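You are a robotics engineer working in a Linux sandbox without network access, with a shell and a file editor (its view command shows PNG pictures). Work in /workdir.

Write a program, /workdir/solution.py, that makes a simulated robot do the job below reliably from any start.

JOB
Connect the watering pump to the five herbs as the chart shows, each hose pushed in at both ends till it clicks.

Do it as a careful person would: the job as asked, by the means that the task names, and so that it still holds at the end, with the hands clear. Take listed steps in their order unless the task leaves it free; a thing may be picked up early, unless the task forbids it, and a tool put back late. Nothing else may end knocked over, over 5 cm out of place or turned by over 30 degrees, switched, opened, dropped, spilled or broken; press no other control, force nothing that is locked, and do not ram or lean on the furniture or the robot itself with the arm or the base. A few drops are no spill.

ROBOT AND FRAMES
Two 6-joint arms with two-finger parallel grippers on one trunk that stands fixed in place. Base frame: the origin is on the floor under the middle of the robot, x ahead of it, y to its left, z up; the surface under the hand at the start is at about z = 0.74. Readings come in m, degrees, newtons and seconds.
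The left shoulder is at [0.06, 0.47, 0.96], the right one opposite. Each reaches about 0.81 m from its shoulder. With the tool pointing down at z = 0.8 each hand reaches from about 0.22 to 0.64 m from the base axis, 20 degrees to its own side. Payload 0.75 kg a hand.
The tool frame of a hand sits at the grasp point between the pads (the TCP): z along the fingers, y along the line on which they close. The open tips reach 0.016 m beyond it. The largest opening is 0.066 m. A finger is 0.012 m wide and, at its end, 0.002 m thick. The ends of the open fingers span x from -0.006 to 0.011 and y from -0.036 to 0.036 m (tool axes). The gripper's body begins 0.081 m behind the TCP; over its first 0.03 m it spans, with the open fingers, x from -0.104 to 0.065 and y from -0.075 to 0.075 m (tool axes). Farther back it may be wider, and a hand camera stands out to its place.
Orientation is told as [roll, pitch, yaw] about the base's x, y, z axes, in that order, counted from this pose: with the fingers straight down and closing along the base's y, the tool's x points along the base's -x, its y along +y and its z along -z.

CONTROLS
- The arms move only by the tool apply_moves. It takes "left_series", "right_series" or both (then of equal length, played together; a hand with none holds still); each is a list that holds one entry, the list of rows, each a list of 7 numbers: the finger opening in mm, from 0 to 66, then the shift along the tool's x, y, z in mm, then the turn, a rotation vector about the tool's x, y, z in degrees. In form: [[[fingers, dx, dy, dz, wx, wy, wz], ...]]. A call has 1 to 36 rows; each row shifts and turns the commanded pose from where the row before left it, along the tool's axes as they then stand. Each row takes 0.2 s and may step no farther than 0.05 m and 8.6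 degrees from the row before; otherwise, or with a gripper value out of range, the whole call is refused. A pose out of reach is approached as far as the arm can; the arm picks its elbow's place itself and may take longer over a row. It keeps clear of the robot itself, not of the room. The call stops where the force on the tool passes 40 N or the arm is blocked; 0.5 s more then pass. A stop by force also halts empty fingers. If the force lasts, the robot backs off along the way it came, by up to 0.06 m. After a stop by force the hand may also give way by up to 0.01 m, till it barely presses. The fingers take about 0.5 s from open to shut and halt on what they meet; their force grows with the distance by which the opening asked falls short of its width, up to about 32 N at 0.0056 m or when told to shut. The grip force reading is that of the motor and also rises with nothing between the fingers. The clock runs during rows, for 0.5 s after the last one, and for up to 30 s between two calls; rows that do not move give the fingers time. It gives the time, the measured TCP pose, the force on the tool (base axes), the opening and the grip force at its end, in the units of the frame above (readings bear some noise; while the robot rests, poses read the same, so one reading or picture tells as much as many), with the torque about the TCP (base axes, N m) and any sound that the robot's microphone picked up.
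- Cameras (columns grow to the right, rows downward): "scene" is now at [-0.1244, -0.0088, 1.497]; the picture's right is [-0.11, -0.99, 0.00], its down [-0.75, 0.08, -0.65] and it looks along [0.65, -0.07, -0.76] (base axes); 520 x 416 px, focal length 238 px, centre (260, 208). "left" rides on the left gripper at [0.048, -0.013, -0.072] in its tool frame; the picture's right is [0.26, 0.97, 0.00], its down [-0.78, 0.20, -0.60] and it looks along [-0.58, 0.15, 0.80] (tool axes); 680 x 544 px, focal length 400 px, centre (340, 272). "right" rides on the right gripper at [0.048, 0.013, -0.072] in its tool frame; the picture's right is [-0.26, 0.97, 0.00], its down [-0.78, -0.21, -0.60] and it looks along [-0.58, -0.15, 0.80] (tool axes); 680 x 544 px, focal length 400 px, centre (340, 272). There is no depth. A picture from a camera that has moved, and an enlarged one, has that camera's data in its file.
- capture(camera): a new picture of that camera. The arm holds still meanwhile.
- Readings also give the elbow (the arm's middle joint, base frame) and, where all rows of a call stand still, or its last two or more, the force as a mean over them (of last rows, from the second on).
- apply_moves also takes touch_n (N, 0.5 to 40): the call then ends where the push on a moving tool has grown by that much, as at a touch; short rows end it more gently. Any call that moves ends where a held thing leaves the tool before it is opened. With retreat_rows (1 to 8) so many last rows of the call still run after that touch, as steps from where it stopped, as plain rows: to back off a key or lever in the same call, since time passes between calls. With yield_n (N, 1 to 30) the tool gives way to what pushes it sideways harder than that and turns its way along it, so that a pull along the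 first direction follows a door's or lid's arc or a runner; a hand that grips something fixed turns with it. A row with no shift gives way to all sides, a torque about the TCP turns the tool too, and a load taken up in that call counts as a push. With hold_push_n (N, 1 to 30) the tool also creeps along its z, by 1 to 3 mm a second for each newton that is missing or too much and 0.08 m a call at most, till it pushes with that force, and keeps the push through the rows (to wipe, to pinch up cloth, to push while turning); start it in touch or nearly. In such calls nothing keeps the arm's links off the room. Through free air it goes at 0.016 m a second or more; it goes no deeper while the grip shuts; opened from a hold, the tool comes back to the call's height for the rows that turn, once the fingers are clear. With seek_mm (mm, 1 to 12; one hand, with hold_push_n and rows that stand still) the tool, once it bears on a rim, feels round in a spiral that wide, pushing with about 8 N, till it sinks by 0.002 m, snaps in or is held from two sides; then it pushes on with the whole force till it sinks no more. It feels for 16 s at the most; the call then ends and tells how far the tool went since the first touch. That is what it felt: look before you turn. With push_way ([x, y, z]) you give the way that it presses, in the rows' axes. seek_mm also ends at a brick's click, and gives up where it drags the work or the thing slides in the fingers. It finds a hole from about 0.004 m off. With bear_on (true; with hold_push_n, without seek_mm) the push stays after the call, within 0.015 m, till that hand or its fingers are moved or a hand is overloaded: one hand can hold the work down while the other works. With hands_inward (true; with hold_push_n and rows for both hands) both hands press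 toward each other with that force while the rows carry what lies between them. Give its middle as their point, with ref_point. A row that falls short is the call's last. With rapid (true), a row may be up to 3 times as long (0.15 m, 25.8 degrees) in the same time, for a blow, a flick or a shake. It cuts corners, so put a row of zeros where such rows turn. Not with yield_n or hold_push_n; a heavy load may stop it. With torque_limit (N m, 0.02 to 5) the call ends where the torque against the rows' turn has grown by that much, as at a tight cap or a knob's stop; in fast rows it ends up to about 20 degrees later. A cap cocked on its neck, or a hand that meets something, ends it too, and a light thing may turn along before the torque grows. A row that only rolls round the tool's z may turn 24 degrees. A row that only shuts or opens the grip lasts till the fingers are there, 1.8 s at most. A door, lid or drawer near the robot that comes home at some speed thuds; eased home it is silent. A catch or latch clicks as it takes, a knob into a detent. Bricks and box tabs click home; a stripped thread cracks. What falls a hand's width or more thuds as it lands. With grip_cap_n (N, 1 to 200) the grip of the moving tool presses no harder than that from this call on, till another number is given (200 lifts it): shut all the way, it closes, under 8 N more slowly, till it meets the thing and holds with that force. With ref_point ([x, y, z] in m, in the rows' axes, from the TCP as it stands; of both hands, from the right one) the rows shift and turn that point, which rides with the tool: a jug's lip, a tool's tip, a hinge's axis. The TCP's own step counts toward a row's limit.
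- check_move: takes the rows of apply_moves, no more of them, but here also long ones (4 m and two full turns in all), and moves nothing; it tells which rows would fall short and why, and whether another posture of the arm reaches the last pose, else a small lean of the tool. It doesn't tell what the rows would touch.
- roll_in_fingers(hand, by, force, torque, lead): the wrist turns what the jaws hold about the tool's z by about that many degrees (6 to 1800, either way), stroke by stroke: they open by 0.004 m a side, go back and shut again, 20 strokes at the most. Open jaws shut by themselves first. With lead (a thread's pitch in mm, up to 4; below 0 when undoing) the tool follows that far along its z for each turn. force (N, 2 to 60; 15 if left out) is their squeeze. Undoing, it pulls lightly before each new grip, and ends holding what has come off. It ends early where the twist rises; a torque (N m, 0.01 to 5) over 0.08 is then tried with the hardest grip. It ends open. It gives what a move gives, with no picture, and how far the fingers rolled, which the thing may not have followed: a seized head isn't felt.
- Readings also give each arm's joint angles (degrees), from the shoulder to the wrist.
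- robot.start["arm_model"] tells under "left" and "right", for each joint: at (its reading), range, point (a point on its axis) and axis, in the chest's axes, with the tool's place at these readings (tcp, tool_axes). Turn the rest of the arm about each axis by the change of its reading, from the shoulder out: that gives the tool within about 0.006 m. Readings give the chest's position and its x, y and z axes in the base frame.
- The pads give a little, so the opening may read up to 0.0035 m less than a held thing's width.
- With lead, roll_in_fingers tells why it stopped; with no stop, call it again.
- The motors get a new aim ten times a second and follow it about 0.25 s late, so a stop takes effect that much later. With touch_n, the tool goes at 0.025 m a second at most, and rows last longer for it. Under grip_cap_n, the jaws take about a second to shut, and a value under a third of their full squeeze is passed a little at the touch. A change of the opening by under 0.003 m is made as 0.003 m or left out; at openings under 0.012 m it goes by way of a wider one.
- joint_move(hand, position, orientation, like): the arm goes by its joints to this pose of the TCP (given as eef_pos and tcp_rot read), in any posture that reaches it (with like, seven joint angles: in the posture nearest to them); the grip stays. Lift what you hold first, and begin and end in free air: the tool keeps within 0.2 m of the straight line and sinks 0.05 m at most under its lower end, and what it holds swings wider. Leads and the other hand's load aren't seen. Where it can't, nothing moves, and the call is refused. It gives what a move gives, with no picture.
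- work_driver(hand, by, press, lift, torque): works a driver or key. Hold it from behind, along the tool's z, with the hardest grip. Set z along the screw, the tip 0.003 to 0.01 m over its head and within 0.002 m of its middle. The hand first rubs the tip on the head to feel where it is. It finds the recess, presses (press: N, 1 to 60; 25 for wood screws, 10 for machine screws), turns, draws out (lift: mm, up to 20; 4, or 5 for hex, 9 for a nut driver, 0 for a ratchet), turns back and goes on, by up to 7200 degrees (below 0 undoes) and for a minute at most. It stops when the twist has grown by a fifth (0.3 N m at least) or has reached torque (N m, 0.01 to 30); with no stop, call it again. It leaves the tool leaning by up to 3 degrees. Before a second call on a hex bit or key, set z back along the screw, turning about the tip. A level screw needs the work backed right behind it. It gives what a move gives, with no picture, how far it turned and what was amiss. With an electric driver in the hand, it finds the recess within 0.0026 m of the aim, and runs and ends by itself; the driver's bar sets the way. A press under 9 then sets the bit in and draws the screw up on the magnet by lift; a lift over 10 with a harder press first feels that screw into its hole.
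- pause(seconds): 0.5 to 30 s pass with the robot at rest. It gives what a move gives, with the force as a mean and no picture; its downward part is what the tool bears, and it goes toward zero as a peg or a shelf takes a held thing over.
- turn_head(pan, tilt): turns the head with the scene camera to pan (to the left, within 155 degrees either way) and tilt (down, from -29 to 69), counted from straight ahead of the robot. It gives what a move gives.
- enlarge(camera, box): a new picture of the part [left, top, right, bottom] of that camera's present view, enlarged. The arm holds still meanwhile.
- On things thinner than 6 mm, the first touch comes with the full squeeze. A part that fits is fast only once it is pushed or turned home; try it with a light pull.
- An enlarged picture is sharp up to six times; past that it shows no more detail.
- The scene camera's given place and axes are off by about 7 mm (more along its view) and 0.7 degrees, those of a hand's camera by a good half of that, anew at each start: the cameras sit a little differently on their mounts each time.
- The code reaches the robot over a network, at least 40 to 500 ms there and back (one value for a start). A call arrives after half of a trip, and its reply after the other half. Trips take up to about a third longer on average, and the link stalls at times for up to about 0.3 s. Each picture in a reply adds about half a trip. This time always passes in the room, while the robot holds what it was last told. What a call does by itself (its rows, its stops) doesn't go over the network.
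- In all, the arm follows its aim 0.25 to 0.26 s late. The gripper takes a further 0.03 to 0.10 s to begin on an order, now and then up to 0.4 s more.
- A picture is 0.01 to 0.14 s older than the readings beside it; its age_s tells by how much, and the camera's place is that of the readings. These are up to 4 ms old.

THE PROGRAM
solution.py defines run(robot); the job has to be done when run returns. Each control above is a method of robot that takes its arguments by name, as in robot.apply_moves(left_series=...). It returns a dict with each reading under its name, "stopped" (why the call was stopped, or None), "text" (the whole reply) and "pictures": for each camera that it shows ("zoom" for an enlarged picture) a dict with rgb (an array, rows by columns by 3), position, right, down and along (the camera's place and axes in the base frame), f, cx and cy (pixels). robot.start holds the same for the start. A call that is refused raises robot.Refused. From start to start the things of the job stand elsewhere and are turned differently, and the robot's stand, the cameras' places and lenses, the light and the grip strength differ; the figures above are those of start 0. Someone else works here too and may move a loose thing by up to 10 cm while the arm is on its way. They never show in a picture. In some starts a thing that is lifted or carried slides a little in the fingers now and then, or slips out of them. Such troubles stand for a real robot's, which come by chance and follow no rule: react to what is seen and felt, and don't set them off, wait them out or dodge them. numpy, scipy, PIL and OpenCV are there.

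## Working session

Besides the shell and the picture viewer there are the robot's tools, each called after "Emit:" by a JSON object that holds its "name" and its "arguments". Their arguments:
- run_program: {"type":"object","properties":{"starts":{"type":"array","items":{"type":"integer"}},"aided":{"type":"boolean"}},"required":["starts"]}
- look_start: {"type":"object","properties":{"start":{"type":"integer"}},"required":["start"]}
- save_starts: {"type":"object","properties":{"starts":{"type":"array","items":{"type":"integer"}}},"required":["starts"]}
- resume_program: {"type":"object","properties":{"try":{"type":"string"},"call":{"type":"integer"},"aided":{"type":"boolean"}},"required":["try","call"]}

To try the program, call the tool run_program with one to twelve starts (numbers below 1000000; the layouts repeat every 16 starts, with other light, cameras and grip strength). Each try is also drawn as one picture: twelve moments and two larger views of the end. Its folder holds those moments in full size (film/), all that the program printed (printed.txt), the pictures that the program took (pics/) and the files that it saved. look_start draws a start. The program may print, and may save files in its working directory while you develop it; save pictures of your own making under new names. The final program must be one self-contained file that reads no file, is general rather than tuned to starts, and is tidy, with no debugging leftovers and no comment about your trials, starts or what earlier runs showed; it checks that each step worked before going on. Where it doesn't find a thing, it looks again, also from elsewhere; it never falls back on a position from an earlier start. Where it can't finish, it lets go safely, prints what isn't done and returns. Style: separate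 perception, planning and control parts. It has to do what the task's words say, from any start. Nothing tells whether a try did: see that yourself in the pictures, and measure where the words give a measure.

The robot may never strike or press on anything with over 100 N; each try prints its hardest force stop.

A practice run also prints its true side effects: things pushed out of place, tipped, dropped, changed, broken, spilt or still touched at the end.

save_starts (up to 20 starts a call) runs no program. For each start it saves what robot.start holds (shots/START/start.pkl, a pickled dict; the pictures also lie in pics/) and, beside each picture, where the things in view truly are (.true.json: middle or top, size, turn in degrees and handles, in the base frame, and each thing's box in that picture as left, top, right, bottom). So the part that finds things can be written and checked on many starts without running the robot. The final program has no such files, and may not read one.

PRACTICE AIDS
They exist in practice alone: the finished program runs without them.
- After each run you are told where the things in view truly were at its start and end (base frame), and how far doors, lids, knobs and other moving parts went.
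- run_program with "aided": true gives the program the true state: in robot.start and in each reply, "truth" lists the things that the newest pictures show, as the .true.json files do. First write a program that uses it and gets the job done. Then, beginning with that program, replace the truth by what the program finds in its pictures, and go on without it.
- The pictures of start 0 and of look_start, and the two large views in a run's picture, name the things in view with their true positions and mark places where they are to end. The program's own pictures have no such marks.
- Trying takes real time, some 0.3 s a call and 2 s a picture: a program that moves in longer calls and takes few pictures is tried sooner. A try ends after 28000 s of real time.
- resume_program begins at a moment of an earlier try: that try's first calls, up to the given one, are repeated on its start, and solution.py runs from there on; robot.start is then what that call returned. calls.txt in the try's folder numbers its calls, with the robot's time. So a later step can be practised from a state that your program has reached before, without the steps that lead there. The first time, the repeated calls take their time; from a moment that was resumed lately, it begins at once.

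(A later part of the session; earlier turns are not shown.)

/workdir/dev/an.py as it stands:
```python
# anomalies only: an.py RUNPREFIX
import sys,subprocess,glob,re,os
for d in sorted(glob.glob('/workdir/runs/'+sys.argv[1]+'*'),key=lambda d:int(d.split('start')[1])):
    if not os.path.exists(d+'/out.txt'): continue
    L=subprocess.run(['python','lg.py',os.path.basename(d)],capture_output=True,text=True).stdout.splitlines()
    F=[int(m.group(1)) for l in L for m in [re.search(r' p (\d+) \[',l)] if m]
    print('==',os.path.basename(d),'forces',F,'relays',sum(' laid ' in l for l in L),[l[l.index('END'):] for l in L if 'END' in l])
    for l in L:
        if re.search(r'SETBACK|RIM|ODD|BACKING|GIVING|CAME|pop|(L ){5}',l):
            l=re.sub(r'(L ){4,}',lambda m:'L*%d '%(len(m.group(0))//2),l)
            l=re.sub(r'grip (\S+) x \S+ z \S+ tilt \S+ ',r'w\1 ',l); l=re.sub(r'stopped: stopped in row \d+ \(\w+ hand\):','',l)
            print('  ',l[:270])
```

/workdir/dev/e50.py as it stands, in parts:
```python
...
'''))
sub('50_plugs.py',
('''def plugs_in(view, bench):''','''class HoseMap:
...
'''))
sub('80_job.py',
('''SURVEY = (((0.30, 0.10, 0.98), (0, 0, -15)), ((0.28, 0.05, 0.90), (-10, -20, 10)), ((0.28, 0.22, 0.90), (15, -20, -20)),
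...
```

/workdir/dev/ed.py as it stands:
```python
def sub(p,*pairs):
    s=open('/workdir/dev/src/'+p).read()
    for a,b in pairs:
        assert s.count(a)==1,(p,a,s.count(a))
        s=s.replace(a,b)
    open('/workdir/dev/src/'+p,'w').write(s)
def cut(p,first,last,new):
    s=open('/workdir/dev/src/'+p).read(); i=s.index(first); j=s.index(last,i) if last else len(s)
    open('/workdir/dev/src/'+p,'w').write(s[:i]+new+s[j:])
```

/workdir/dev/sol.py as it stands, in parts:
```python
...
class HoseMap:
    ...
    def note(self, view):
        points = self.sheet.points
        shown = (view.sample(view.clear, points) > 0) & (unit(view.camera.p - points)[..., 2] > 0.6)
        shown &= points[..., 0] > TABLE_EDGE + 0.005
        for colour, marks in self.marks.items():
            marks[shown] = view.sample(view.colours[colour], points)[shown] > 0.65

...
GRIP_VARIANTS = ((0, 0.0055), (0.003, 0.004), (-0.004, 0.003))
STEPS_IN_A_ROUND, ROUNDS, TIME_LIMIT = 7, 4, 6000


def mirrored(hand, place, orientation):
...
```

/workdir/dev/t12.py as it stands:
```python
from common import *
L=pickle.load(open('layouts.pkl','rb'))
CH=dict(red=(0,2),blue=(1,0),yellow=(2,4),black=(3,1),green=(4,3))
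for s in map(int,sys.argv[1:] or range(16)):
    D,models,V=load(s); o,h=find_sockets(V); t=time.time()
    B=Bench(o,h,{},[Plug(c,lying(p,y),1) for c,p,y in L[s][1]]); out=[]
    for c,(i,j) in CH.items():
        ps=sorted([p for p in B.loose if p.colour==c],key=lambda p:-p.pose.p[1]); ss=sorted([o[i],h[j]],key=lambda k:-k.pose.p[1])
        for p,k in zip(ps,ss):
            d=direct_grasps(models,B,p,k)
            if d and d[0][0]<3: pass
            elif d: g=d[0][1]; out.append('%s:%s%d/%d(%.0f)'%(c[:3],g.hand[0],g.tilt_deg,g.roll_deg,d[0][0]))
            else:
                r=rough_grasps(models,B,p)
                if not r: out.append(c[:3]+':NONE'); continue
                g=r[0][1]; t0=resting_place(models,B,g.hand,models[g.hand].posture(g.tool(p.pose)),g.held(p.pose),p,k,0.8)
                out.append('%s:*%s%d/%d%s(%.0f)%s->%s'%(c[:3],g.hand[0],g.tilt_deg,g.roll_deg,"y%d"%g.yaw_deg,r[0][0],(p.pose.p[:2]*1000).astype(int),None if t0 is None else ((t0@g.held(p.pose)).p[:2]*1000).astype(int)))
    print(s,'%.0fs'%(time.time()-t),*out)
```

```bash
cd /workdir/dev; python - <<'E'
from ed import *
sub('50_plugs.py',('TABLE_EDGE + 0.005','TABLE_EDGE + 0.015'))
sub('80_job.py',('STEPS_IN_A_ROUND, ROUNDS, TIME_LIMIT = 7, 4, 6000\n','STEPS_IN_A_ROUND, ROUNDS, TIME_LIMIT = 7, 4, 6000\nTIME_LIMIT = 1700  #DBG\n'))
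E
python build.py dev; python -m pyflakes sol.py 2>&1 | head; timeout 500 python t12.py 15 12 4; sed -n 6,40p lg.py | cut -c1-200
```

```text
python3.13: No module named pyflakes
15 2s red:*l30/0y-90(5)[450 303]->[355  75] red:*r30/0y90(5)[ 448 -251]->[ 355 -199] blu:r27/-18(5) yel:r22/18(7) gre:*l22/0y90(2)[193 212]->[280 125]
12 2s red:*l30/0y-90(4)[446 255]->[355 200] red:*r30/0y90(5)[ 450 -298]->[ 355 -299] blu:r27/-10(4) yel:l27/18(5)
4 2s red:*r30/0y90(5)[ 449 -333]->[ 355 -199] blu:l27/18(3) blu:*r0/-12y0(1)[ 234 -350]->[355 -24] bla:r27/18(7)
def out(l):
    if t0<=t<=t1: print(l)
L=[l for l in open(d+'/out.txt').read().splitlines() if 'joints allow' not in l and 'stops so far' not in l]
for i,l in enumerate(L):
    l=re.sub(r' +',' ',l.strip()).replace('[ ','[').replace(' ]',']').replace('. ',' ').replace('.]',']')
    k=l.split(' ')[0]
    m=re.search(r' t ([\d.]+)$',l)
    if m and k in('PLAN','DONE'): t=float(m.group(1))
    if k.startswith(('left_','right_')) or k in('likeness','slack','glide','sight','down','pick','relaxed','refit','settle','chest','head'): continue
    if k=='check': checks+=1; continue
    if k=='locate': cur.append('L'); continue
    if k=='held': m=re.match(r'held x (\S+) z (\S+) tilt (\S+) q (\S+).*#(\d+)',l); last='h(%s %s %s q%s #%s)'%m.groups(); continue
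    if k=='enter': cur=[c for c in cur if not c.startswith('e[')]+['e'+l[6:l.index(']')+1]]; continue
    if k=='push': cur=[c for c in cur if not c.startswith('p ')]+['p '+l[5:l.index(']')+1]]; continue
    if k=='PLAN':
        m=re.match(r"PLAN (\w+) \[(\S+) (\S+) \S+\] \[(\S+) (\S+) (\S+)\] (.*) t (\S+)",l); g=m.group(7)
        if g!='None': g=re.sub(r"Grasp\(hand='(.)\w+', tilt_deg=(\S+), roll_deg=(\S+), yaw_deg=([-0-9]+).*",r'\1 \2/\3 \4',g)
        cur.append('%s t%s %s y%d (%d,%d) %s%s'%('PLAN',m.group(8),m.group(1),float(m.group(3)),float(m.group(4)),float(m.group(5)),g,' checks%d'%checks if checks else '')); checks=0; continue
    if k in('grip','roll','RIM','SOUND','STOP','in','ODD'):
        cur.append(l[:60].replace('heard: ','').replace('SOUND ','S').replace('in socket','IS')); continue
    out(' '.join(cur+[last,l[:130]])); cur=[]; last=''
out(' '.join(cur))
```

```bash
cd /workdir/dev; sed -i "s/'likeness','slack',/'likeness','slack','sag',/; s/'STOP','in','ODD')/'STOP','in','ODD','HEMMED','pinch')/" lg.py; sed -i "s/'relays',sum(' laid ' in l for l in L),/'relays',sum(' laid ' in l for l in L),'hemmed',sum('HEMMED' in l for l in L),'rim',sum(l.count('RIM') for l in L),/; s/SETBACK|RIM|/SETBACK|RIM RIM|/" an.py
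```

```text
(no output)
```

Emit:
{"name": "run_program", "arguments": {"starts": [31,24,1612,1615,1602,1603,1604,1605,1607,1609,1608,1606], "aided": true}}

```text
start 31: the program ran to its end; ended at 1034 s after 729 calls; force stops 0; side effects: none; picture: runs/034_start31/film.png
truly, at the start (base frame, m): red hose middle [0.446, 0.029, 0.743]; red plug middle [0.455, 0.307, 0.748], turned 37.0 degrees; red plug middle [0.452, -0.25, 0.748], turned 58.0 degrees; blue hose middle [0.282, 0.055, 0.743]; blue plug middle [0.337, 0.328, 0.748], turned 2.0 degrees; blue plug middle [0.223, -0.217, 0.748], turned 169.0 degrees; yellow hose middle [0.373, -0.065, 0.743]; yellow plug middle [0.322, 0.205, 0.751], turned 169.0 degrees; yellow plug middle [0.436, -0.33, 0.748], turned 7.0 degrees; black hose middle [0.396, -0.098, 0.744]; black plug middle [0.417, 0.179, 0.748], turned 111.0 degrees; black plug middle [0.375, -0.375, 0.748], turned -2.0 degrees; green hose middle [0.222, -0.062, 0.743]; green plug middle [0.199, 0.216, 0.748], turned 22.0 degrees; green plug middle [0.245, -0.339, 0.748], turned 22.0 degrees
truly, at the end (base frame, m): red hose middle [0.396, -0.048, 0.765]; red plug middle [0.468, 0.072, 0.78], turned 57.0 degrees; red plug middle [0.468, -0.195, 0.78], turned -91.0 degrees; blue hose middle [0.334, 0.162, 0.757]; blue plug middle [0.468, 0.295, 0.78], turned 88.0 degrees; blue plug middle [0.468, 0.036, 0.78], turned -91.0 degrees; yellow hose middle [0.365, -0.196, 0.757]; yellow plug middle [0.468, 0.0, 0.78], turned 89.0 degrees; yellow plug middle [0.468, -0.395, 0.78], turned 91.0 degrees; black hose middle [0.359, 0.035, 0.756]; black plug middle [0.468, 0.195, 0.78], turned 57.0 degrees; black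 plug middle [0.468, -0.036, 0.78], turned 93.0 degrees; green hose middle [0.33, -0.179, 0.757]; green plug middle [0.468, -0.072, 0.78], turned 94.0 degrees; green plug middle [0.468, -0.295, 0.78], turned 85.0 degrees
Setback: the black plug does not lie where it lay.
Setback: the black plug does not lie where it lay.
Setback: the black plug does not lie where it lay.
All five hoses are connected.

start 24: the program ran to its end; ended at 1031 s after 702 calls; force stops 0; side effects: none; picture: runs/034_start24/film.png
truly, at the start (base frame, m): red hose middle [0.397, -0.017, 0.743]; red plug middle [0.435, 0.259, 0.748], turned 13.0 degrees; red plug middle [0.358, -0.292, 0.748], turned 19.0 degrees; blue hose middle [0.276, -0.127, 0.743]; blue plug middle [0.33, -0.4, 0.748], turned 49.0 degrees; yellow hose middle [0.378, 0.074, 0.743]; yellow plug middle [0.435, 0.346, 0.748], turned 4.0 degrees; yellow plug middle [0.32, -0.199, 0.748], turned 10.0 degrees; black hose middle [0.432, -0.123, 0.743]; black plug middle [0.465, 0.154, 0.748], turned 12.0 degrees; black plug middle [0.4, -0.4, 0.748], turned 10.0 degrees; green hose middle [0.323, 0.022, 0.744]; green plug middle [0.384, 0.294, 0.748], turned 5.0 degrees; green plug middle [0.262, -0.249, 0.748], turned -102.0 degrees
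truly, at the end (base frame, m): red hose middle [0.393, -0.057, 0.757]; red plug middle [0.468, 0.121, 0.78], turned -89.0 degrees; red plug middle [0.468, -0.145, 0.78], turned -34.0 degrees; blue hose middle [0.333, 0.218, 0.759]; blue plug middle [0.468, 0.345, 0.78], turned -80.0 degrees; blue plug middle [0.467, 0.087, 0.78], turned 55.0 degrees; yellow hose middle [0.391, -0.122, 0.758]; yellow plug middle [0.468, 0.05, 0.78], turned 98.0 degrees; yellow plug middle [0.468, -0.345, 0.78], turned -91.0 degrees; black hose middle [0.382, 0.061, 0.757]; black plug middle [0.468, 0.245, 0.78], turned 89.0 degrees; black plug middle [0.468, 0.014, 0.78], turned -96.0 degrees; green hose middle [0.381, -0.086, 0.757]; green plug middle [0.468, -0.022, 0.78], turned -91.0 degrees; green plug middle [0.468, -0.245, 0.78], turned 90.0 degrees
All five hoses are connected.

start 1612: the program did not end by itself; ended at 35 s after 30 calls; force stops 0; side effects: none; picture: runs/034_start1612/film.png
truly, at the start (base frame, m): red hose middle [0.452, -0.022, 0.743]; red plug middle [0.449, 0.256, 0.748], turned 18.0 degrees; red plug middle [0.453, -0.301, 0.748], turned 33.0 degrees; blue hose middle [0.245, -0.17, 0.743]; blue plug middle [0.237, 0.109, 0.748], turned 17.0 degrees; blue plug middle [0.254, -0.448, 0.748], turned 35.0 degrees; yellow hose middle [0.266, 0.052, 0.743]; yellow plug middle [0.314, -0.222, 0.748], turned 33.0 degrees; black hose middle [0.364, 0.018, 0.744]; black plug middle [0.318, 0.293, 0.748], turned 22.0 degrees; black plug middle [0.416, -0.255, 0.748], turned -80.0 degrees; green hose middle [0.397, -0.151, 0.744]; green plug middle [0.427, 0.114, 0.748], turned -31.0 degrees; green plug middle [0.319, -0.414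, 0.748], turned 19.0 degrees
truly, at the end (base frame, m): red hose middle [0.452, -0.022, 0.743]; red plug middle [0.449, 0.256, 0.748], turned 18.0 degrees; blue hose middle [0.245, -0.17, 0.743]; blue plug middle [0.237, 0.109, 0.748], turned 17.0 degrees; blue plug middle [0.254, -0.448, 0.748], turned 35.0 degrees; yellow hose middle [0.266, 0.052, 0.743]; yellow plug middle [0.314, -0.222, 0.748], turned 33.0 degrees; black hose middle [0.364, 0.018, 0.744]; black plug middle [0.318, 0.293, 0.748], turned 22.0 degrees; black plug middle [0.416, -0.255, 0.748], turned -80.0 degrees; green hose middle [0.397, -0.151, 0.744]; green plug middle [0.427, 0.114, 0.748], turned -31.0 degrees; green plug middle [0.319, -0.414, 0.748], turned 19.0 degrees

start 1615: the program ran to its end; ended at 1267 s after 742 calls; force stops 0; side effects: none; picture: runs/034_start1615/film.png
truly, at the start (base frame, m): red hose middle [0.446, 0.029, 0.743]; red plug middle [0.455, 0.307, 0.748], turned 37.0 degrees; red plug middle [0.452, -0.25, 0.748], turned 58.0 degrees; blue hose middle [0.282, 0.055, 0.743]; blue plug middle [0.337, 0.328, 0.748], turned 2.0 degrees; blue plug middle [0.223, -0.217, 0.748], turned 169.0 degrees; yellow hose middle [0.373, -0.065, 0.743]; yellow plug middle [0.322, 0.205, 0.751], turned 169.0 degrees; yellow plug middle [0.436, -0.33, 0.748], turned 7.0 degrees; black hose middle [0.396, -0.098, 0.744]; black plug middle [0.417, 0.179, 0.748], turned 111.0 degrees; black plug middle [0.375, -0.375, 0.748], turned -2.0 degrees; green hose middle [0.222, -0.062, 0.743]; green plug middle [0.245, -0.339, 0.748], turned 22.0 degrees
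truly, at the end (base frame, m): red hose middle [0.356, -0.074, 0.759]; red plug middle [0.468, 0.072, 0.78], turned 60.0 degrees; red plug middle [0.468, -0.195, 0.78], turned -113.0 degrees; blue hose middle [0.333, 0.165, 0.76]; blue plug middle [0.468, 0.295, 0.78], turned -90.0 degrees; blue plug middle [0.468, 0.036, 0.78], turned -90.0 degrees; yellow hose middle [0.369, -0.187, 0.756]; yellow plug middle [0.468, 0.0, 0.78], turned 88.0 degrees; yellow plug middle [0.468, -0.395, 0.78], turned 90.0 degrees; black hose middle [0.377, 0.012, 0.76]; black plug middle [0.468, 0.195, 0.78], turned -89.0 degrees; black plug middle [0.468, -0.036, 0.78], turned 160.0 degrees; green hose middle [0.33, -0.19, 0.76]; green plug middle [0.468, -0.072, 0.78], turned -94.0 degrees
Setback: the right hand does not get down there.
Setback: the green plug cannot be reached.
Setback: the green plug cannot be reached.
Setback: the left hand does not get down there.
All five hoses are connected.

start 1602: the program ran to its end; ended at 713 s after 516 calls; force stops 0; side effects: none; picture: runs/034_start1602/film.png
truly, at the start (base frame, m): red hose middle [0.382, 0.092, 0.744]; red plug middle [0.337, 0.359, 0.748], turned 6.0 degrees; red plug middle [0.427, -0.17, 0.748], turned -3.0 degrees; yellow hose middle [0.307, -0.085, 0.743]; yellow plug middle [0.318, 0.193, 0.748], turned 7.0 degrees; yellow plug middle [0.296, -0.364, 0.748], turned 17.0 degrees; black hose middle [0.363, 0.015, 0.743]; black plug middle [0.393, 0.291, 0.748], turned 4.0 degrees; black plug middle [0.333, -0.262, 0.748], turned 7.0 degrees
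truly, at the end (base frame, m): red hose middle [0.338, -0.003, 0.755]; red plug middle [0.468, 0.122, 0.78], turned 7.0 degrees; red plug middle [0.468, -0.145, 0.78], turned 91.0 degrees; blue hose middle [0.333, 0.211, 0.759]; blue plug middle [0.468, 0.086, 0.78], turned -89.0 degrees; yellow hose middle [0.364, -0.147, 0.76]; yellow plug middle [0.468, 0.05, 0.78], turned -48.0 degrees; yellow plug middle [0.468, -0.345, 0.78], turned 81.0 degrees; black hose middle [0.346, 0.094, 0.756]; black plug middle [0.468, 0.245, 0.78], turned 100.0 degrees; black plug middle [0.468, 0.014, 0.78], turned -90.0 degrees; green hose middle [0.33, -0.139, 0.758]; green plug middle [0.468, -0.022, 0.78], turned -90.0 degrees
All five hoses are connected.

start 1603: the program ran to its end; ended at 1013 s after 660 calls; force stops 0; side effects: none; picture: runs/034_start1603/film.png
truly, at the start (base frame, m): red hose middle [0.345, -0.092, 0.743]; red plug middle [0.342, 0.187, 0.748], turned 29.0 degrees; red plug middle [0.347, -0.37, 0.748], turned 32.0 degrees; blue hose middle [0.215, -0.076, 0.743]; blue plug middle [0.22, -0.355, 0.748], turned 35.0 degrees; yellow hose middle [0.273, 0.039, 0.743]; yellow plug middle [0.231, 0.314, 0.748], turned 23.0 degrees; yellow plug middle [0.308, -0.237, 0.748], turned 18.0 degrees; black hose middle [0.44, -0.02, 0.743]; black plug middle [0.451, 0.258, 0.748], turned 16.0 degrees; black plug middle [0.428, -0.299, 0.748], turned 14.0 degrees; green hose middle [0.314, 0.046, 0.746]; green plug middle [0.288, 0.317, 0.748], turned 16.0 degrees; green plug middle [0.25, -0.219, 0.748], turned 158.0 degrees
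truly, at the end (base frame, m): red hose middle [0.336, -0.064, 0.756]; red plug middle [0.468, 0.072, 0.78], turned -47.0 degrees; red plug middle [0.468, -0.195, 0.78], turned -141.0 degrees; blue hose middle [0.333, 0.162, 0.759]; blue plug middle [0.468, 0.295, 0.78], turned -90.0 degrees; blue plug middle [0.467, 0.036, 0.78], turned -91.0 degrees; yellow hose middle [0.363, -0.201, 0.763]; yellow plug middle [0.468, 0.0, 0.78], turned -89.0 degrees; yellow plug middle [0.468, -0.395, 0.78], turned 91.0 degrees; black hose middle [0.336, 0.062, 0.755]; black plug middle [0.468, 0.195, 0.78], turned 38.0 degrees; black plug middle [0.468, -0.036, 0.78], turned 91.0 degrees; green hose middle [0.33, -0.174, 0.758]; green plug middle [0.467, -0.072, 0.78], turned -91.0 degrees; green plug middle [0.468, -0.295, 0.78], turned -92.0 degrees
All five hoses are connected.

start 1604: the program ran to its end; ended at 1057 s after 647 calls; force stops 0; side effects: none; picture: runs/034_start1604/film.png
truly, at the start (base frame, m): red hose middle [0.446, -0.052, 0.743]; red plug middle [0.438, 0.227, 0.748], turned 22.0 degrees; red plug middle [0.453, -0.33, 0.748], turned 31.0 degrees; blue hose middle [0.231, -0.071, 0.743]; blue plug middle [0.224, 0.208, 0.748], turned 22.0 degrees; blue plug middle [0.239, -0.349, 0.748], turned 42.0 degrees; yellow hose middle [0.373, 0.178, 0.745]; yellow plug middle [0.437, 0.449, 0.748], turned -22.0 degrees; yellow plug middle [0.316, -0.094, 0.748], turned 166.0 degrees; black hose middle [0.387, 0.131, 0.746]; black plug middle [0.36, 0.407, 0.748], turned -2.0 degrees; black plug middle [0.422, -0.145, 0.748], turned -175.0 degrees; green hose middle [0.238, 0.097, 0.743]; green plug middle [0.221, 0.375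, 0.748], turned 21.0 degrees
truly, at the end (base frame, m): red hose middle [0.426, 0.089, 0.753]; red plug middle [0.468, 0.172, 0.78], turned -40.0 degrees; red plug middle [0.468, -0.095, 0.78], turned 128.0 degrees; blue hose middle [0.335, 0.261, 0.757]; blue plug middle [0.468, 0.395, 0.78], turned 92.0 degrees; blue plug middle [0.468, 0.136, 0.78], turned 97.0 degrees; yellow hose middle [0.399, -0.095, 0.755]; yellow plug middle [0.468, 0.1, 0.78], turned -89.0 degrees; yellow plug middle [0.467, -0.295, 0.78], turned 88.0 degrees; black hose middle [0.39, 0.109, 0.762]; black plug middle [0.468, 0.295, 0.78], turned 91.0 degrees; black plug middle [0.468, 0.064, 0.78], turned -96.0 degrees; green hose middle [0.33, -0.08, 0.758]; green plug middle [0.468, 0.028, 0.78], turned -92.0 degrees; green plug middle [0.468, -0.195, 0.78], turned -101.0 degrees
All five hoses are connected.

start 1605: the program ran to its end; ended at 840 s after 569 calls; force stops 0; side effects: none; picture: runs/034_start1605/film.png
truly, at the start (base frame, m): red hose middle [0.388, -0.085, 0.743]; red plug middle [0.413, 0.192, 0.748], turned 15.0 degrees; red plug middle [0.362, -0.363, 0.748], turned 24.0 degrees; blue hose middle [0.276, -0.038, 0.743]; yellow hose middle [0.319, 0.075, 0.744]; yellow plug middle [0.284, 0.344, 0.748], turned -1.0 degrees; yellow plug middle [0.368, -0.19, 0.748], turned -10.0 degrees; black hose middle [0.44, -0.003, 0.743]; black plug middle [0.495, 0.27, 0.748], turned 7.0 degrees; black plug middle [0.385, -0.276, 0.748], turned 5.0 degrees; green hose middle [0.326, 0.079, 0.743]; green plug middle [0.332, 0.357, 0.748], turned 15.0 degrees; green plug middle [0.32, -0.199, 0.748], turned 19.0 degrees
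truly, at the end (base frame, m): red hose middle [0.386, -0.016, 0.755]; red plug middle [0.518, 0.122, 0.78], turned 37.0 degrees; red plug middle [0.518, -0.145, 0.78], turned -129.0 degrees; blue hose middle [0.383, 0.21, 0.76]; blue plug middle [0.518, 0.345, 0.78], turned -89.0 degrees; blue plug middle [0.518, 0.086, 0.78], turned -91.0 degrees; yellow hose middle [0.455, -0.177, 0.77]; yellow plug middle [0.518, 0.049, 0.78], turned -84.0 degrees; yellow plug middle [0.517, -0.345, 0.78], turned 89.0 degrees; black hose middle [0.381, 0.132, 0.756]; black plug middle [0.518, 0.245, 0.78], turned 88.0 degrees; black plug middle [0.518, 0.014, 0.78], turned 94.0 degrees; green hose middle [0.379, -0.13, 0.759]; green plug middle [0.517, -0.022, 0.78], turned -92.0 degrees
All five hoses are connected.

start 1607: the program ran to its end; ended at 808 s after 564 calls; force stops 0; side effects: none; picture: runs/034_start1607/film.png
truly, at the start (base frame, m): red hose middle [0.34, -0.061, 0.743]; red plug middle [0.29, 0.213, 0.748], turned 31.0 degrees; red plug middle [0.385, -0.336, 0.748], turned -80.0 degrees; yellow hose middle [0.27, -0.121, 0.743]; yellow plug middle [0.234, 0.154, 0.748], turned 29.0 degrees; black hose middle [0.39, -0.148, 0.743]; black plug middle [0.428, 0.128, 0.748], turned 17.0 degrees; black plug middle [0.352, -0.424, 0.748], turned 9.0 degrees; green hose middle [0.295, -0.1, 0.746]; green plug middle [0.353, 0.171, 0.748], turned -6.0 degrees; green plug middle [0.237, -0.372, 0.748], turned 176.0 degrees
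truly, at the end (base frame, m): red hose middle [0.351, -0.179, 0.757]; red plug middle [0.468, -0.028, 0.78], turned -88.0 degrees; blue hose middle [0.334, 0.064, 0.758]; blue plug middle [0.468, 0.195, 0.78], turned -133.0 degrees; blue plug middle [0.467, -0.064, 0.78], turned -90.0 degrees; yellow hose middle [0.362, -0.296, 0.763]; yellow plug middle [0.468, -0.1, 0.78], turned -92.0 degrees; yellow plug middle [0.468, -0.494, 0.78], turned -93.0 degrees; black hose middle [0.354, -0.069, 0.76]; black plug middle [0.468, 0.095, 0.78], turned -90.0 degrees; green hose middle [0.343, -0.253, 0.759]; green plug middle [0.468, -0.395, 0.78], turned -89.0 degrees
All five hoses are connected.

start 1609: the program did not end by itself; ended at 85 s after 60 calls; force stops 0; side effects: none; picture: runs/034_start1609/film.png
truly, at the start (base frame, m): red hose middle [0.363, 0.055, 0.743]; red plug middle [0.383, 0.327, 0.748], turned 56.0 degrees; red plug middle [0.341, -0.22, 0.748], turned 28.0 degrees; blue hose middle [0.246, -0.125, 0.743]; blue plug middle [0.223, 0.153, 0.748], turned 20.0 degrees; blue plug middle [0.269, -0.402, 0.748], turned 38.0 degrees; yellow hose middle [0.401, -0.154, 0.743]; yellow plug middle [0.446, 0.116, 0.748], turned 42.0 degrees; yellow plug middle [0.363, -0.426, 0.748], turned 0.0 degrees; black hose middle [0.388, 0.054, 0.745]; black plug middle [0.323, 0.324, 0.748], turned 150.0 degrees; black plug middle [0.445, -0.218, 0.748], turned -8.0 degrees; green hose middle [0.319, -0.016, 0.743]; green plug middle [0.364, 0.259, 0.748], turned -100.0 degrees
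truly, at the end (base frame, m): red hose middle [0.363, 0.055, 0.743]; red plug middle [0.383, 0.327, 0.748], turned 56.0 degrees; yellow hose middle [0.401, -0.154, 0.743]; yellow plug middle [0.446, 0.116, 0.748], turned 42.0 degrees; black hose middle [0.388, 0.054, 0.745]; black plug middle [0.323, 0.324, 0.748], turned 150.0 degrees; black plug middle [0.445, -0.218, 0.748], turned -8.0 degrees; green hose middle [0.319, -0.016, 0.743]; green plug middle [0.364, 0.259, 0.748], turned -100.0 degrees

start 1608: the program did not end by itself; ended at 142 s after 90 calls; force stops 0; side effects: none; picture: runs/034_start1608/film.png
truly, at the start (base frame, m): red hose middle [0.397, -0.017, 0.743]; red plug middle [0.435, 0.259, 0.748], turned 13.0 degrees; red plug middle [0.358, -0.292, 0.748], turned 19.0 degrees; blue hose middle [0.276, -0.127, 0.743]; blue plug middle [0.222, 0.146, 0.748], turned 31.0 degrees; blue plug middle [0.33, -0.4, 0.748], turned 49.0 degrees; yellow hose middle [0.378, 0.074, 0.743]; yellow plug middle [0.435, 0.346, 0.748], turned 4.0 degrees; yellow plug middle [0.32, -0.199, 0.748], turned 10.0 degrees; black hose middle [0.432, -0.123, 0.743]; black plug middle [0.465, 0.154, 0.748], turned 12.0 degrees; black plug middle [0.4, -0.4, 0.748], turned 10.0 degrees; green hose middle [0.323, 0.022, 0.744]; green plug middle [0.384, 0.294, 0.748], turned 5.0 degrees; green plug middle [0.262, -0.249, 0.748], turned -102.0 degrees
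truly, at the end (base frame, m): red hose middle [0.397, -0.017, 0.743]; red plug middle [0.435, 0.259, 0.748], turned 13.0 degrees; red plug middle [0.358, -0.292, 0.748], turned 19.0 degrees; blue hose middle [0.276, -0.127, 0.743]; blue plug middle [0.222, 0.146, 0.748], turned 31.0 degrees; blue plug middle [0.33, -0.4, 0.748], turned 49.0 degrees; yellow hose middle [0.378, 0.074, 0.743]; yellow plug middle [0.435, 0.346, 0.748], turned 4.0 degrees; yellow plug middle [0.32, -0.199, 0.748], turned 10.0 degrees; black hose middle [0.432, -0.123, 0.743]; black plug middle [0.465, 0.154, 0.748], turned 12.0 degrees; black plug middle [0.4, -0.4, 0.748], turned 10.0 degrees; green hose middle [0.323, 0.022, 0.744]; green plug middle [0.384, 0.294, 0.748], turned 5.0 degrees; green plug middle [0.262, -0.249, 0.748], turned -102.0 degrees

start 1606: the program ran to its end; ended at 719 s after 541 calls; force stops 0; side effects: none; picture: runs/034_start1606/film.png
truly, at the start (base frame, m): red hose middle [0.411, 0.095, 0.744]; red plug middle [0.436, 0.371, 0.748], turned 11.0 degrees; red plug middle [0.344, -0.173, 0.748], turned 180.0 degrees; blue hose middle [0.288, -0.042, 0.743]; blue plug middle [0.291, -0.32, 0.748], turned 35.0 degrees; yellow hose middle [0.316, 0.187, 0.744]; yellow plug middle [0.273, 0.462, 0.748], turned 16.0 degrees; yellow plug middle [0.352, -0.088, 0.748], turned 16.0 degrees; black hose middle [0.393, 0.025, 0.743]; black plug middle [0.4, 0.301, 0.748], turned 11.0 degrees; black plug middle [0.402, -0.25, 0.748], turned 10.0 degrees; green hose middle [0.326, 0.148, 0.744]; green plug middle [0.379, 0.421, 0.748], turned 4.0 degrees; green plug middle [0.265, -0.123, 0.748], turned -60.0 degrees
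truly, at the end (base frame, m): red hose middle [0.371, 0.053, 0.756]; red plug middle [0.468, 0.172, 0.78], turned 88.0 degrees; blue hose middle [0.334, 0.261, 0.758]; blue plug middle [0.468, 0.395, 0.78], turned 99.0 degrees; blue plug middle [0.467, 0.136, 0.78], turned -96.0 degrees; yellow hose middle [0.364, -0.088, 0.757]; yellow plug middle [0.468, 0.1, 0.78], turned -13.0 degrees; black hose middle [0.4, 0.125, 0.756]; black plug middle [0.468, 0.295, 0.78], turned 90.0 degrees; black plug middle [0.468, 0.064, 0.78], turned -89.0 degrees; green hose middle [0.347, -0.047, 0.755]; green plug middle [0.468, 0.028, 0.78], turned 96.0 degrees; green plug middle [0.468, -0.195, 0.78], turned 89.0 degrees
All five hoses are connected.
```

```bash
cd /workdir/runs; ls | tail -16 | tr '\n' ' '; for s in 1612 1609 1608; do echo "== $s"; ls -la --time-style=full-iso 034_start$s | cut -c24-; tail -3 034_start$s/printed.txt; tail -3 034_start$s/out.txt; tail -2 034_start$s/calls.txt; done; free -m; cat /sys/fs/cgroup/memory.max /sys/fs/cgroup/memory.events 2>/dev/null; dmesg 2>/dev/null | tail -5
```

```text
032_start28 032_start29 032_start30 032_start31 034_start1602 034_start1603 034_start1604 034_start1605 034_start1606 034_start1607 034_start1608 034_start1609 034_start1612 034_start1615 034_start24 034_start31 == 1612

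nt    4096 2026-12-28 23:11:02.250339584 +0000 .
nt    4096 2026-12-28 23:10:01.814337035 +0000 ..
nt     598 1970-01-01 00:00:00.000000000 +0000 calls.txt
nt    4096 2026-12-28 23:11:02.210339582 +0000 film
nt 1062644 1970-01-01 00:00:00.000000000 +0000 film.png
nt     675 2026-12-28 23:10:39.106338608 +0000 out.txt
nt    4096 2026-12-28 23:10:30.944394074 +0000 pics
nt       0 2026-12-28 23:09:58.144167654 +0000 printed.txt
nt  106567 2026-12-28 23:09:57.795827435 +0000 solution.py
sag [0.25, 0.32, -0.78, -0.46, 0.61, 0.74] 0.066
sag [0.01, 0.07, -0.04, -0.28, -0.5, 0.47] 0.066
slack [0.6, 1.36, 0.59, 0.48, 0.15, 0.45]
29 33.5 s apply_moves
30 34.6 s apply_moves
== 1609

nt    4096 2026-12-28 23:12:48.298344057 +0000 .
nt    4096 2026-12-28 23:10:01.814337035 +0000 ..
nt    1215 1970-01-01 00:00:00.000000000 +0000 calls.txt
nt    4096 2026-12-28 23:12:48.194344052 +0000 film
nt 1073317 1970-01-01 00:00:00.000000000 +0000 film.png
nt    1369 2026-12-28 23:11:37.278341061 +0000 out.txt
nt    4096 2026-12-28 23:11:28.111681644 +0000 pics
nt       0 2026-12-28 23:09:37.705068995 +0000 printed.txt
nt  106567 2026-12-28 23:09:37.369891785 +0000 solution.py
sag [0.45, 0.37, -1.08, -0.31, 0.63, 0.58] 0.066
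sag [0.05, 0.36, -0.17, -0.04, -0.68, 0.58] 0.066
slack [0.77, 1.51, 0.62, 0.3, 0.29, 0.58]
59 83.3 s apply_moves
60 84.4 s apply_moves
== 1608

nt    4096 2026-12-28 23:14:06.974347375 +0000 .
nt    4096 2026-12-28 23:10:01.814337035 +0000 ..
nt    1862 1970-01-01 00:00:00.000000000 +0000 calls.txt
nt    4096 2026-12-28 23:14:06.470347354 +0000 film
nt 1387647 1970-01-01 00:00:00.000000000 +0000 film.png
nt    2080 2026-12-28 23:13:23.406345537 +0000 out.txt
nt    4096 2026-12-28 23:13:14.283088403 +0000 pics
nt       0 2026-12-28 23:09:10.866334886 +0000 printed.txt
nt  106567 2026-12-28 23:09:10.534305211 +0000 solution.py
sag [0.3, 0.14, -0.73, -1.06, 0.46, 0.96] 0.066
sag [0.05, -0.49, 0.19, -0.61, -0.35, 0.81] 0.066
slack [0.28, 1.08, 1.14, 0.41, 0.27, 0.12]
89 141.2 s apply_moves
90 142.3 s apply_moves
               total        used        free      shared  buff/cache   available
Mem:            3984         365        3398          13         452        3619
Swap:              0           0           0
```

```bash
cd /workdir/dev; sed -i "s/^run='034_start1602'; f=\(.*\)%run/RUN='034_start1602'; f=\1%RUN/; s/load(run,22)/load(RUN,22)/" t52.py; python t52.py; cat src/55_chart.py
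```

```text
import peak 92 MB now 92 MB cpu 0.6
fingers peak 205 MB now 155 MB cpu 1.1
fingers peak 205 MB now 162 MB cpu 1.1
grain peak 474 MB now 308 MB cpu 28.4
0.00044955992188430813 116
solve peak 474 MB now 310 MB cpu 33.6
sockets peak 474 MB now 365 MB cpu 35.0
5 [[479.0, 345.0, 780.0], [479.0, 244.8, 780.0], [478.9, -145.5, 780.0], [479.1, -245.5, 780.0], [479.0, -345.6, 780.0]]
scan peak 474 MB now 439 MB cpu 41.6
10
signs peak 474 MB now 439 MB cpu 41.7


# ==================================================== perception: the chart

def ink_of(rgb, stroke):
    """The share of the light that is left where marks no thicker than this darken their ground, in each colour."""
    light = cv2.GaussianBlur(rgb, (0, 0), 0.7).astype(np.float32) + 3.0
    return light / cv2.morphologyEx(light, cv2.MORPH_CLOSE, np.ones((stroke, stroke), np.uint8))


def lettering(rgb):
    """The writing on a patch, cut to its extent and brought to one size and strength; None if there is none."""
    ink = 1 - ink_of(rgb, len(rgb) // 3 | 1)[..., 0]
    parts, _ = ndimage.label(ink > max(0.12, 0.45 * np.percentile(ink, 99)))
    for index in np.unique(np.r_[parts[0], parts[-1], parts[:, 0], parts[:, -1]]):
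        parts[parts == index] = 0
    letters = [box for box in ndimage.find_objects(parts) if box and box[0].stop - box[0].start > len(rgb) / 4]
    if not letters:
        return None
    rows, columns = (slice(min(span.start for span in spans), max(span.stop for span in spans)) for spans in zip(*letters))
    image = cv2.GaussianBlur(cv2.resize(ink[rows, columns], (64, 20), interpolation=cv2.INTER_AREA), (0, 0), 1.0)
    return unit(image.ravel() - image.mean())


def read_sign(sheet, views):
    """The writing on a part of a front, as each view gives it that shows all of it."""
    found = [lettering(rgb) for rgb, seen in (view.flatten(sheet) for view in views) if seen.all()]
    return [writing for writing in found if writing is not None]


def read_numbers(outlets, views):
    return {socket: read_sign(socket.patch(NUMBER_RISE, NUMBER_SIZE, 0.0005), views) for socket in outlets}


def read_labels(herbs, views):
    return {socket: read_sign(socket.patch(LABEL_RISE, LABEL_SIZE, 0.0005), views) for socket in herbs}


def coloured_bars(view):
    """The straight bars in a view, each with its colour and the pixels of its left and right end."""
    left = ink_of(view.rgb, 31)
    parts, _ = ndimage.label((left.min(axis=-1) < 0.6) & (view.clear > 0))
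    bars = []
    for index, box in enumerate(ndimage.find_objects(parts), 1):
        part = parts[box] == index
        pixels = np.argwhere(part)[:, ::-1] + [box[1].start, box[0].start]
        if len(pixels) < 100:
            continue
        middle = pixels.mean(axis=0)
        spread, axes = np.linalg.eigh(np.cov(pixels.T))
        thickness, length = np.sqrt(12 * spread)
        if 5 < length / max(thickness, 1) < 16 and len(pixels) > 0.6 * thickness * length:
            ends = middle + np.outer(np.percentile((pixels - middle) @ axes[:, 1], [0.5, 99.5]), axes[:, 1])
            shares = tint_shares(255 * np.median(left[box][part], axis=0))
            tint = max(set(shares) - {"wood"}, key=shares.get)
            leftward = np.cross(*view.rays(ends))[2] > 0
            bars.append(("black" if tint == "grey" else tint, ends[::-1] if leftward else ends))
    return bars


def chart_bars(view):
    """The colours of the chart's bars from the top down, and the mapping from the chart to the picture; or None.

    On the chart each bar runs from 0 to 1, and the rows are 1 apart.
    """
    bars = sorted(coloured_bars(view), key=lambda bar: -view.rays(bar[1].mean(axis=0))[2])
    corners = grid(range(len(HOSE_COLOURS)), (0, 1))[:, ::-1].astype(np.float32)
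    for stack in itertools.product(*([i for i, bar in enumerate(bars) if bar[0] == c] for c in HOSE_COLOURS)):
        ends = np.vstack([bars[i][1] for i in sorted(stack)])
        mapping = cv2.findHomography(corners, ends)[0]
        if mapping is not None and np.abs(on_chart(mapping, corners) - ends).max() < 0.04 * np.linalg.norm(ends[1] - ends[0]):
            return [bars[i][0] for i in sorted(stack)], mapping
    return None


def on_chart(mapping, points):
    return cv2.perspectiveTransform(points.reshape(-1, 1, 2).astype(np.float32), mapping).reshape(points.shape)


def chart_cell(view, mapping, row, span):
    """The writing in a row of the chart between two places along it; None if there is none in sight."""
    points = np.stack(np.meshgrid(np.arange(*span, 0.004), row + np.linspace(-0.6, 0.6, 54)), axis=-1)
    return lettering(read(view.rgb, on_chart(mapping, points)))


def chart_column(views, span):
    """For each hose colour, the writing in its row of the chart as each view gives it that shows it."""
    column = {colour: [] for colour in HOSE_COLOURS}
    for view in views:
        colours, mapping = chart_bars(view) or ((), None)
        for row, colour in enumerate(colours):
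            writing = chart_cell(view, mapping, row, span)
            column[colour] += [] if writing is None else [writing]
    return column


def match_signs(column, signs):
    """For each row of a column, the socket whose sign says the same; None unless that is plain for all."""
    likeness = np.array([[max((a @ b for a, b in itertools.product(cell, sign)), default=0.0)
                          for sign in signs.values()] for cell in column.values()])
    dbg("likeness", np.round(100 * likeness).astype(int).tolist())  #DBG
    rows, best = linear_sum_assignment(-likeness)
    plain = (likeness.argmax(axis=1) == best).all() and likeness[rows, best].min() > 0.75
    return [list(signs)[index] for index in best] if plain else None


def read_chart(views, numbers, labels):
    """For each hose colour its outlet and its herb's socket, given their signs; empty if the views do not tell."""
    outlets = match_signs(chart_column(views, (-0.36, -0.06)), numbers)
    herbs = match_signs(chart_column(views, (1.03, 1.8)), labels)
    return dict(zip(HOSE_COLOURS, zip(outlets, herbs))) if outlets and herbs else {}
```

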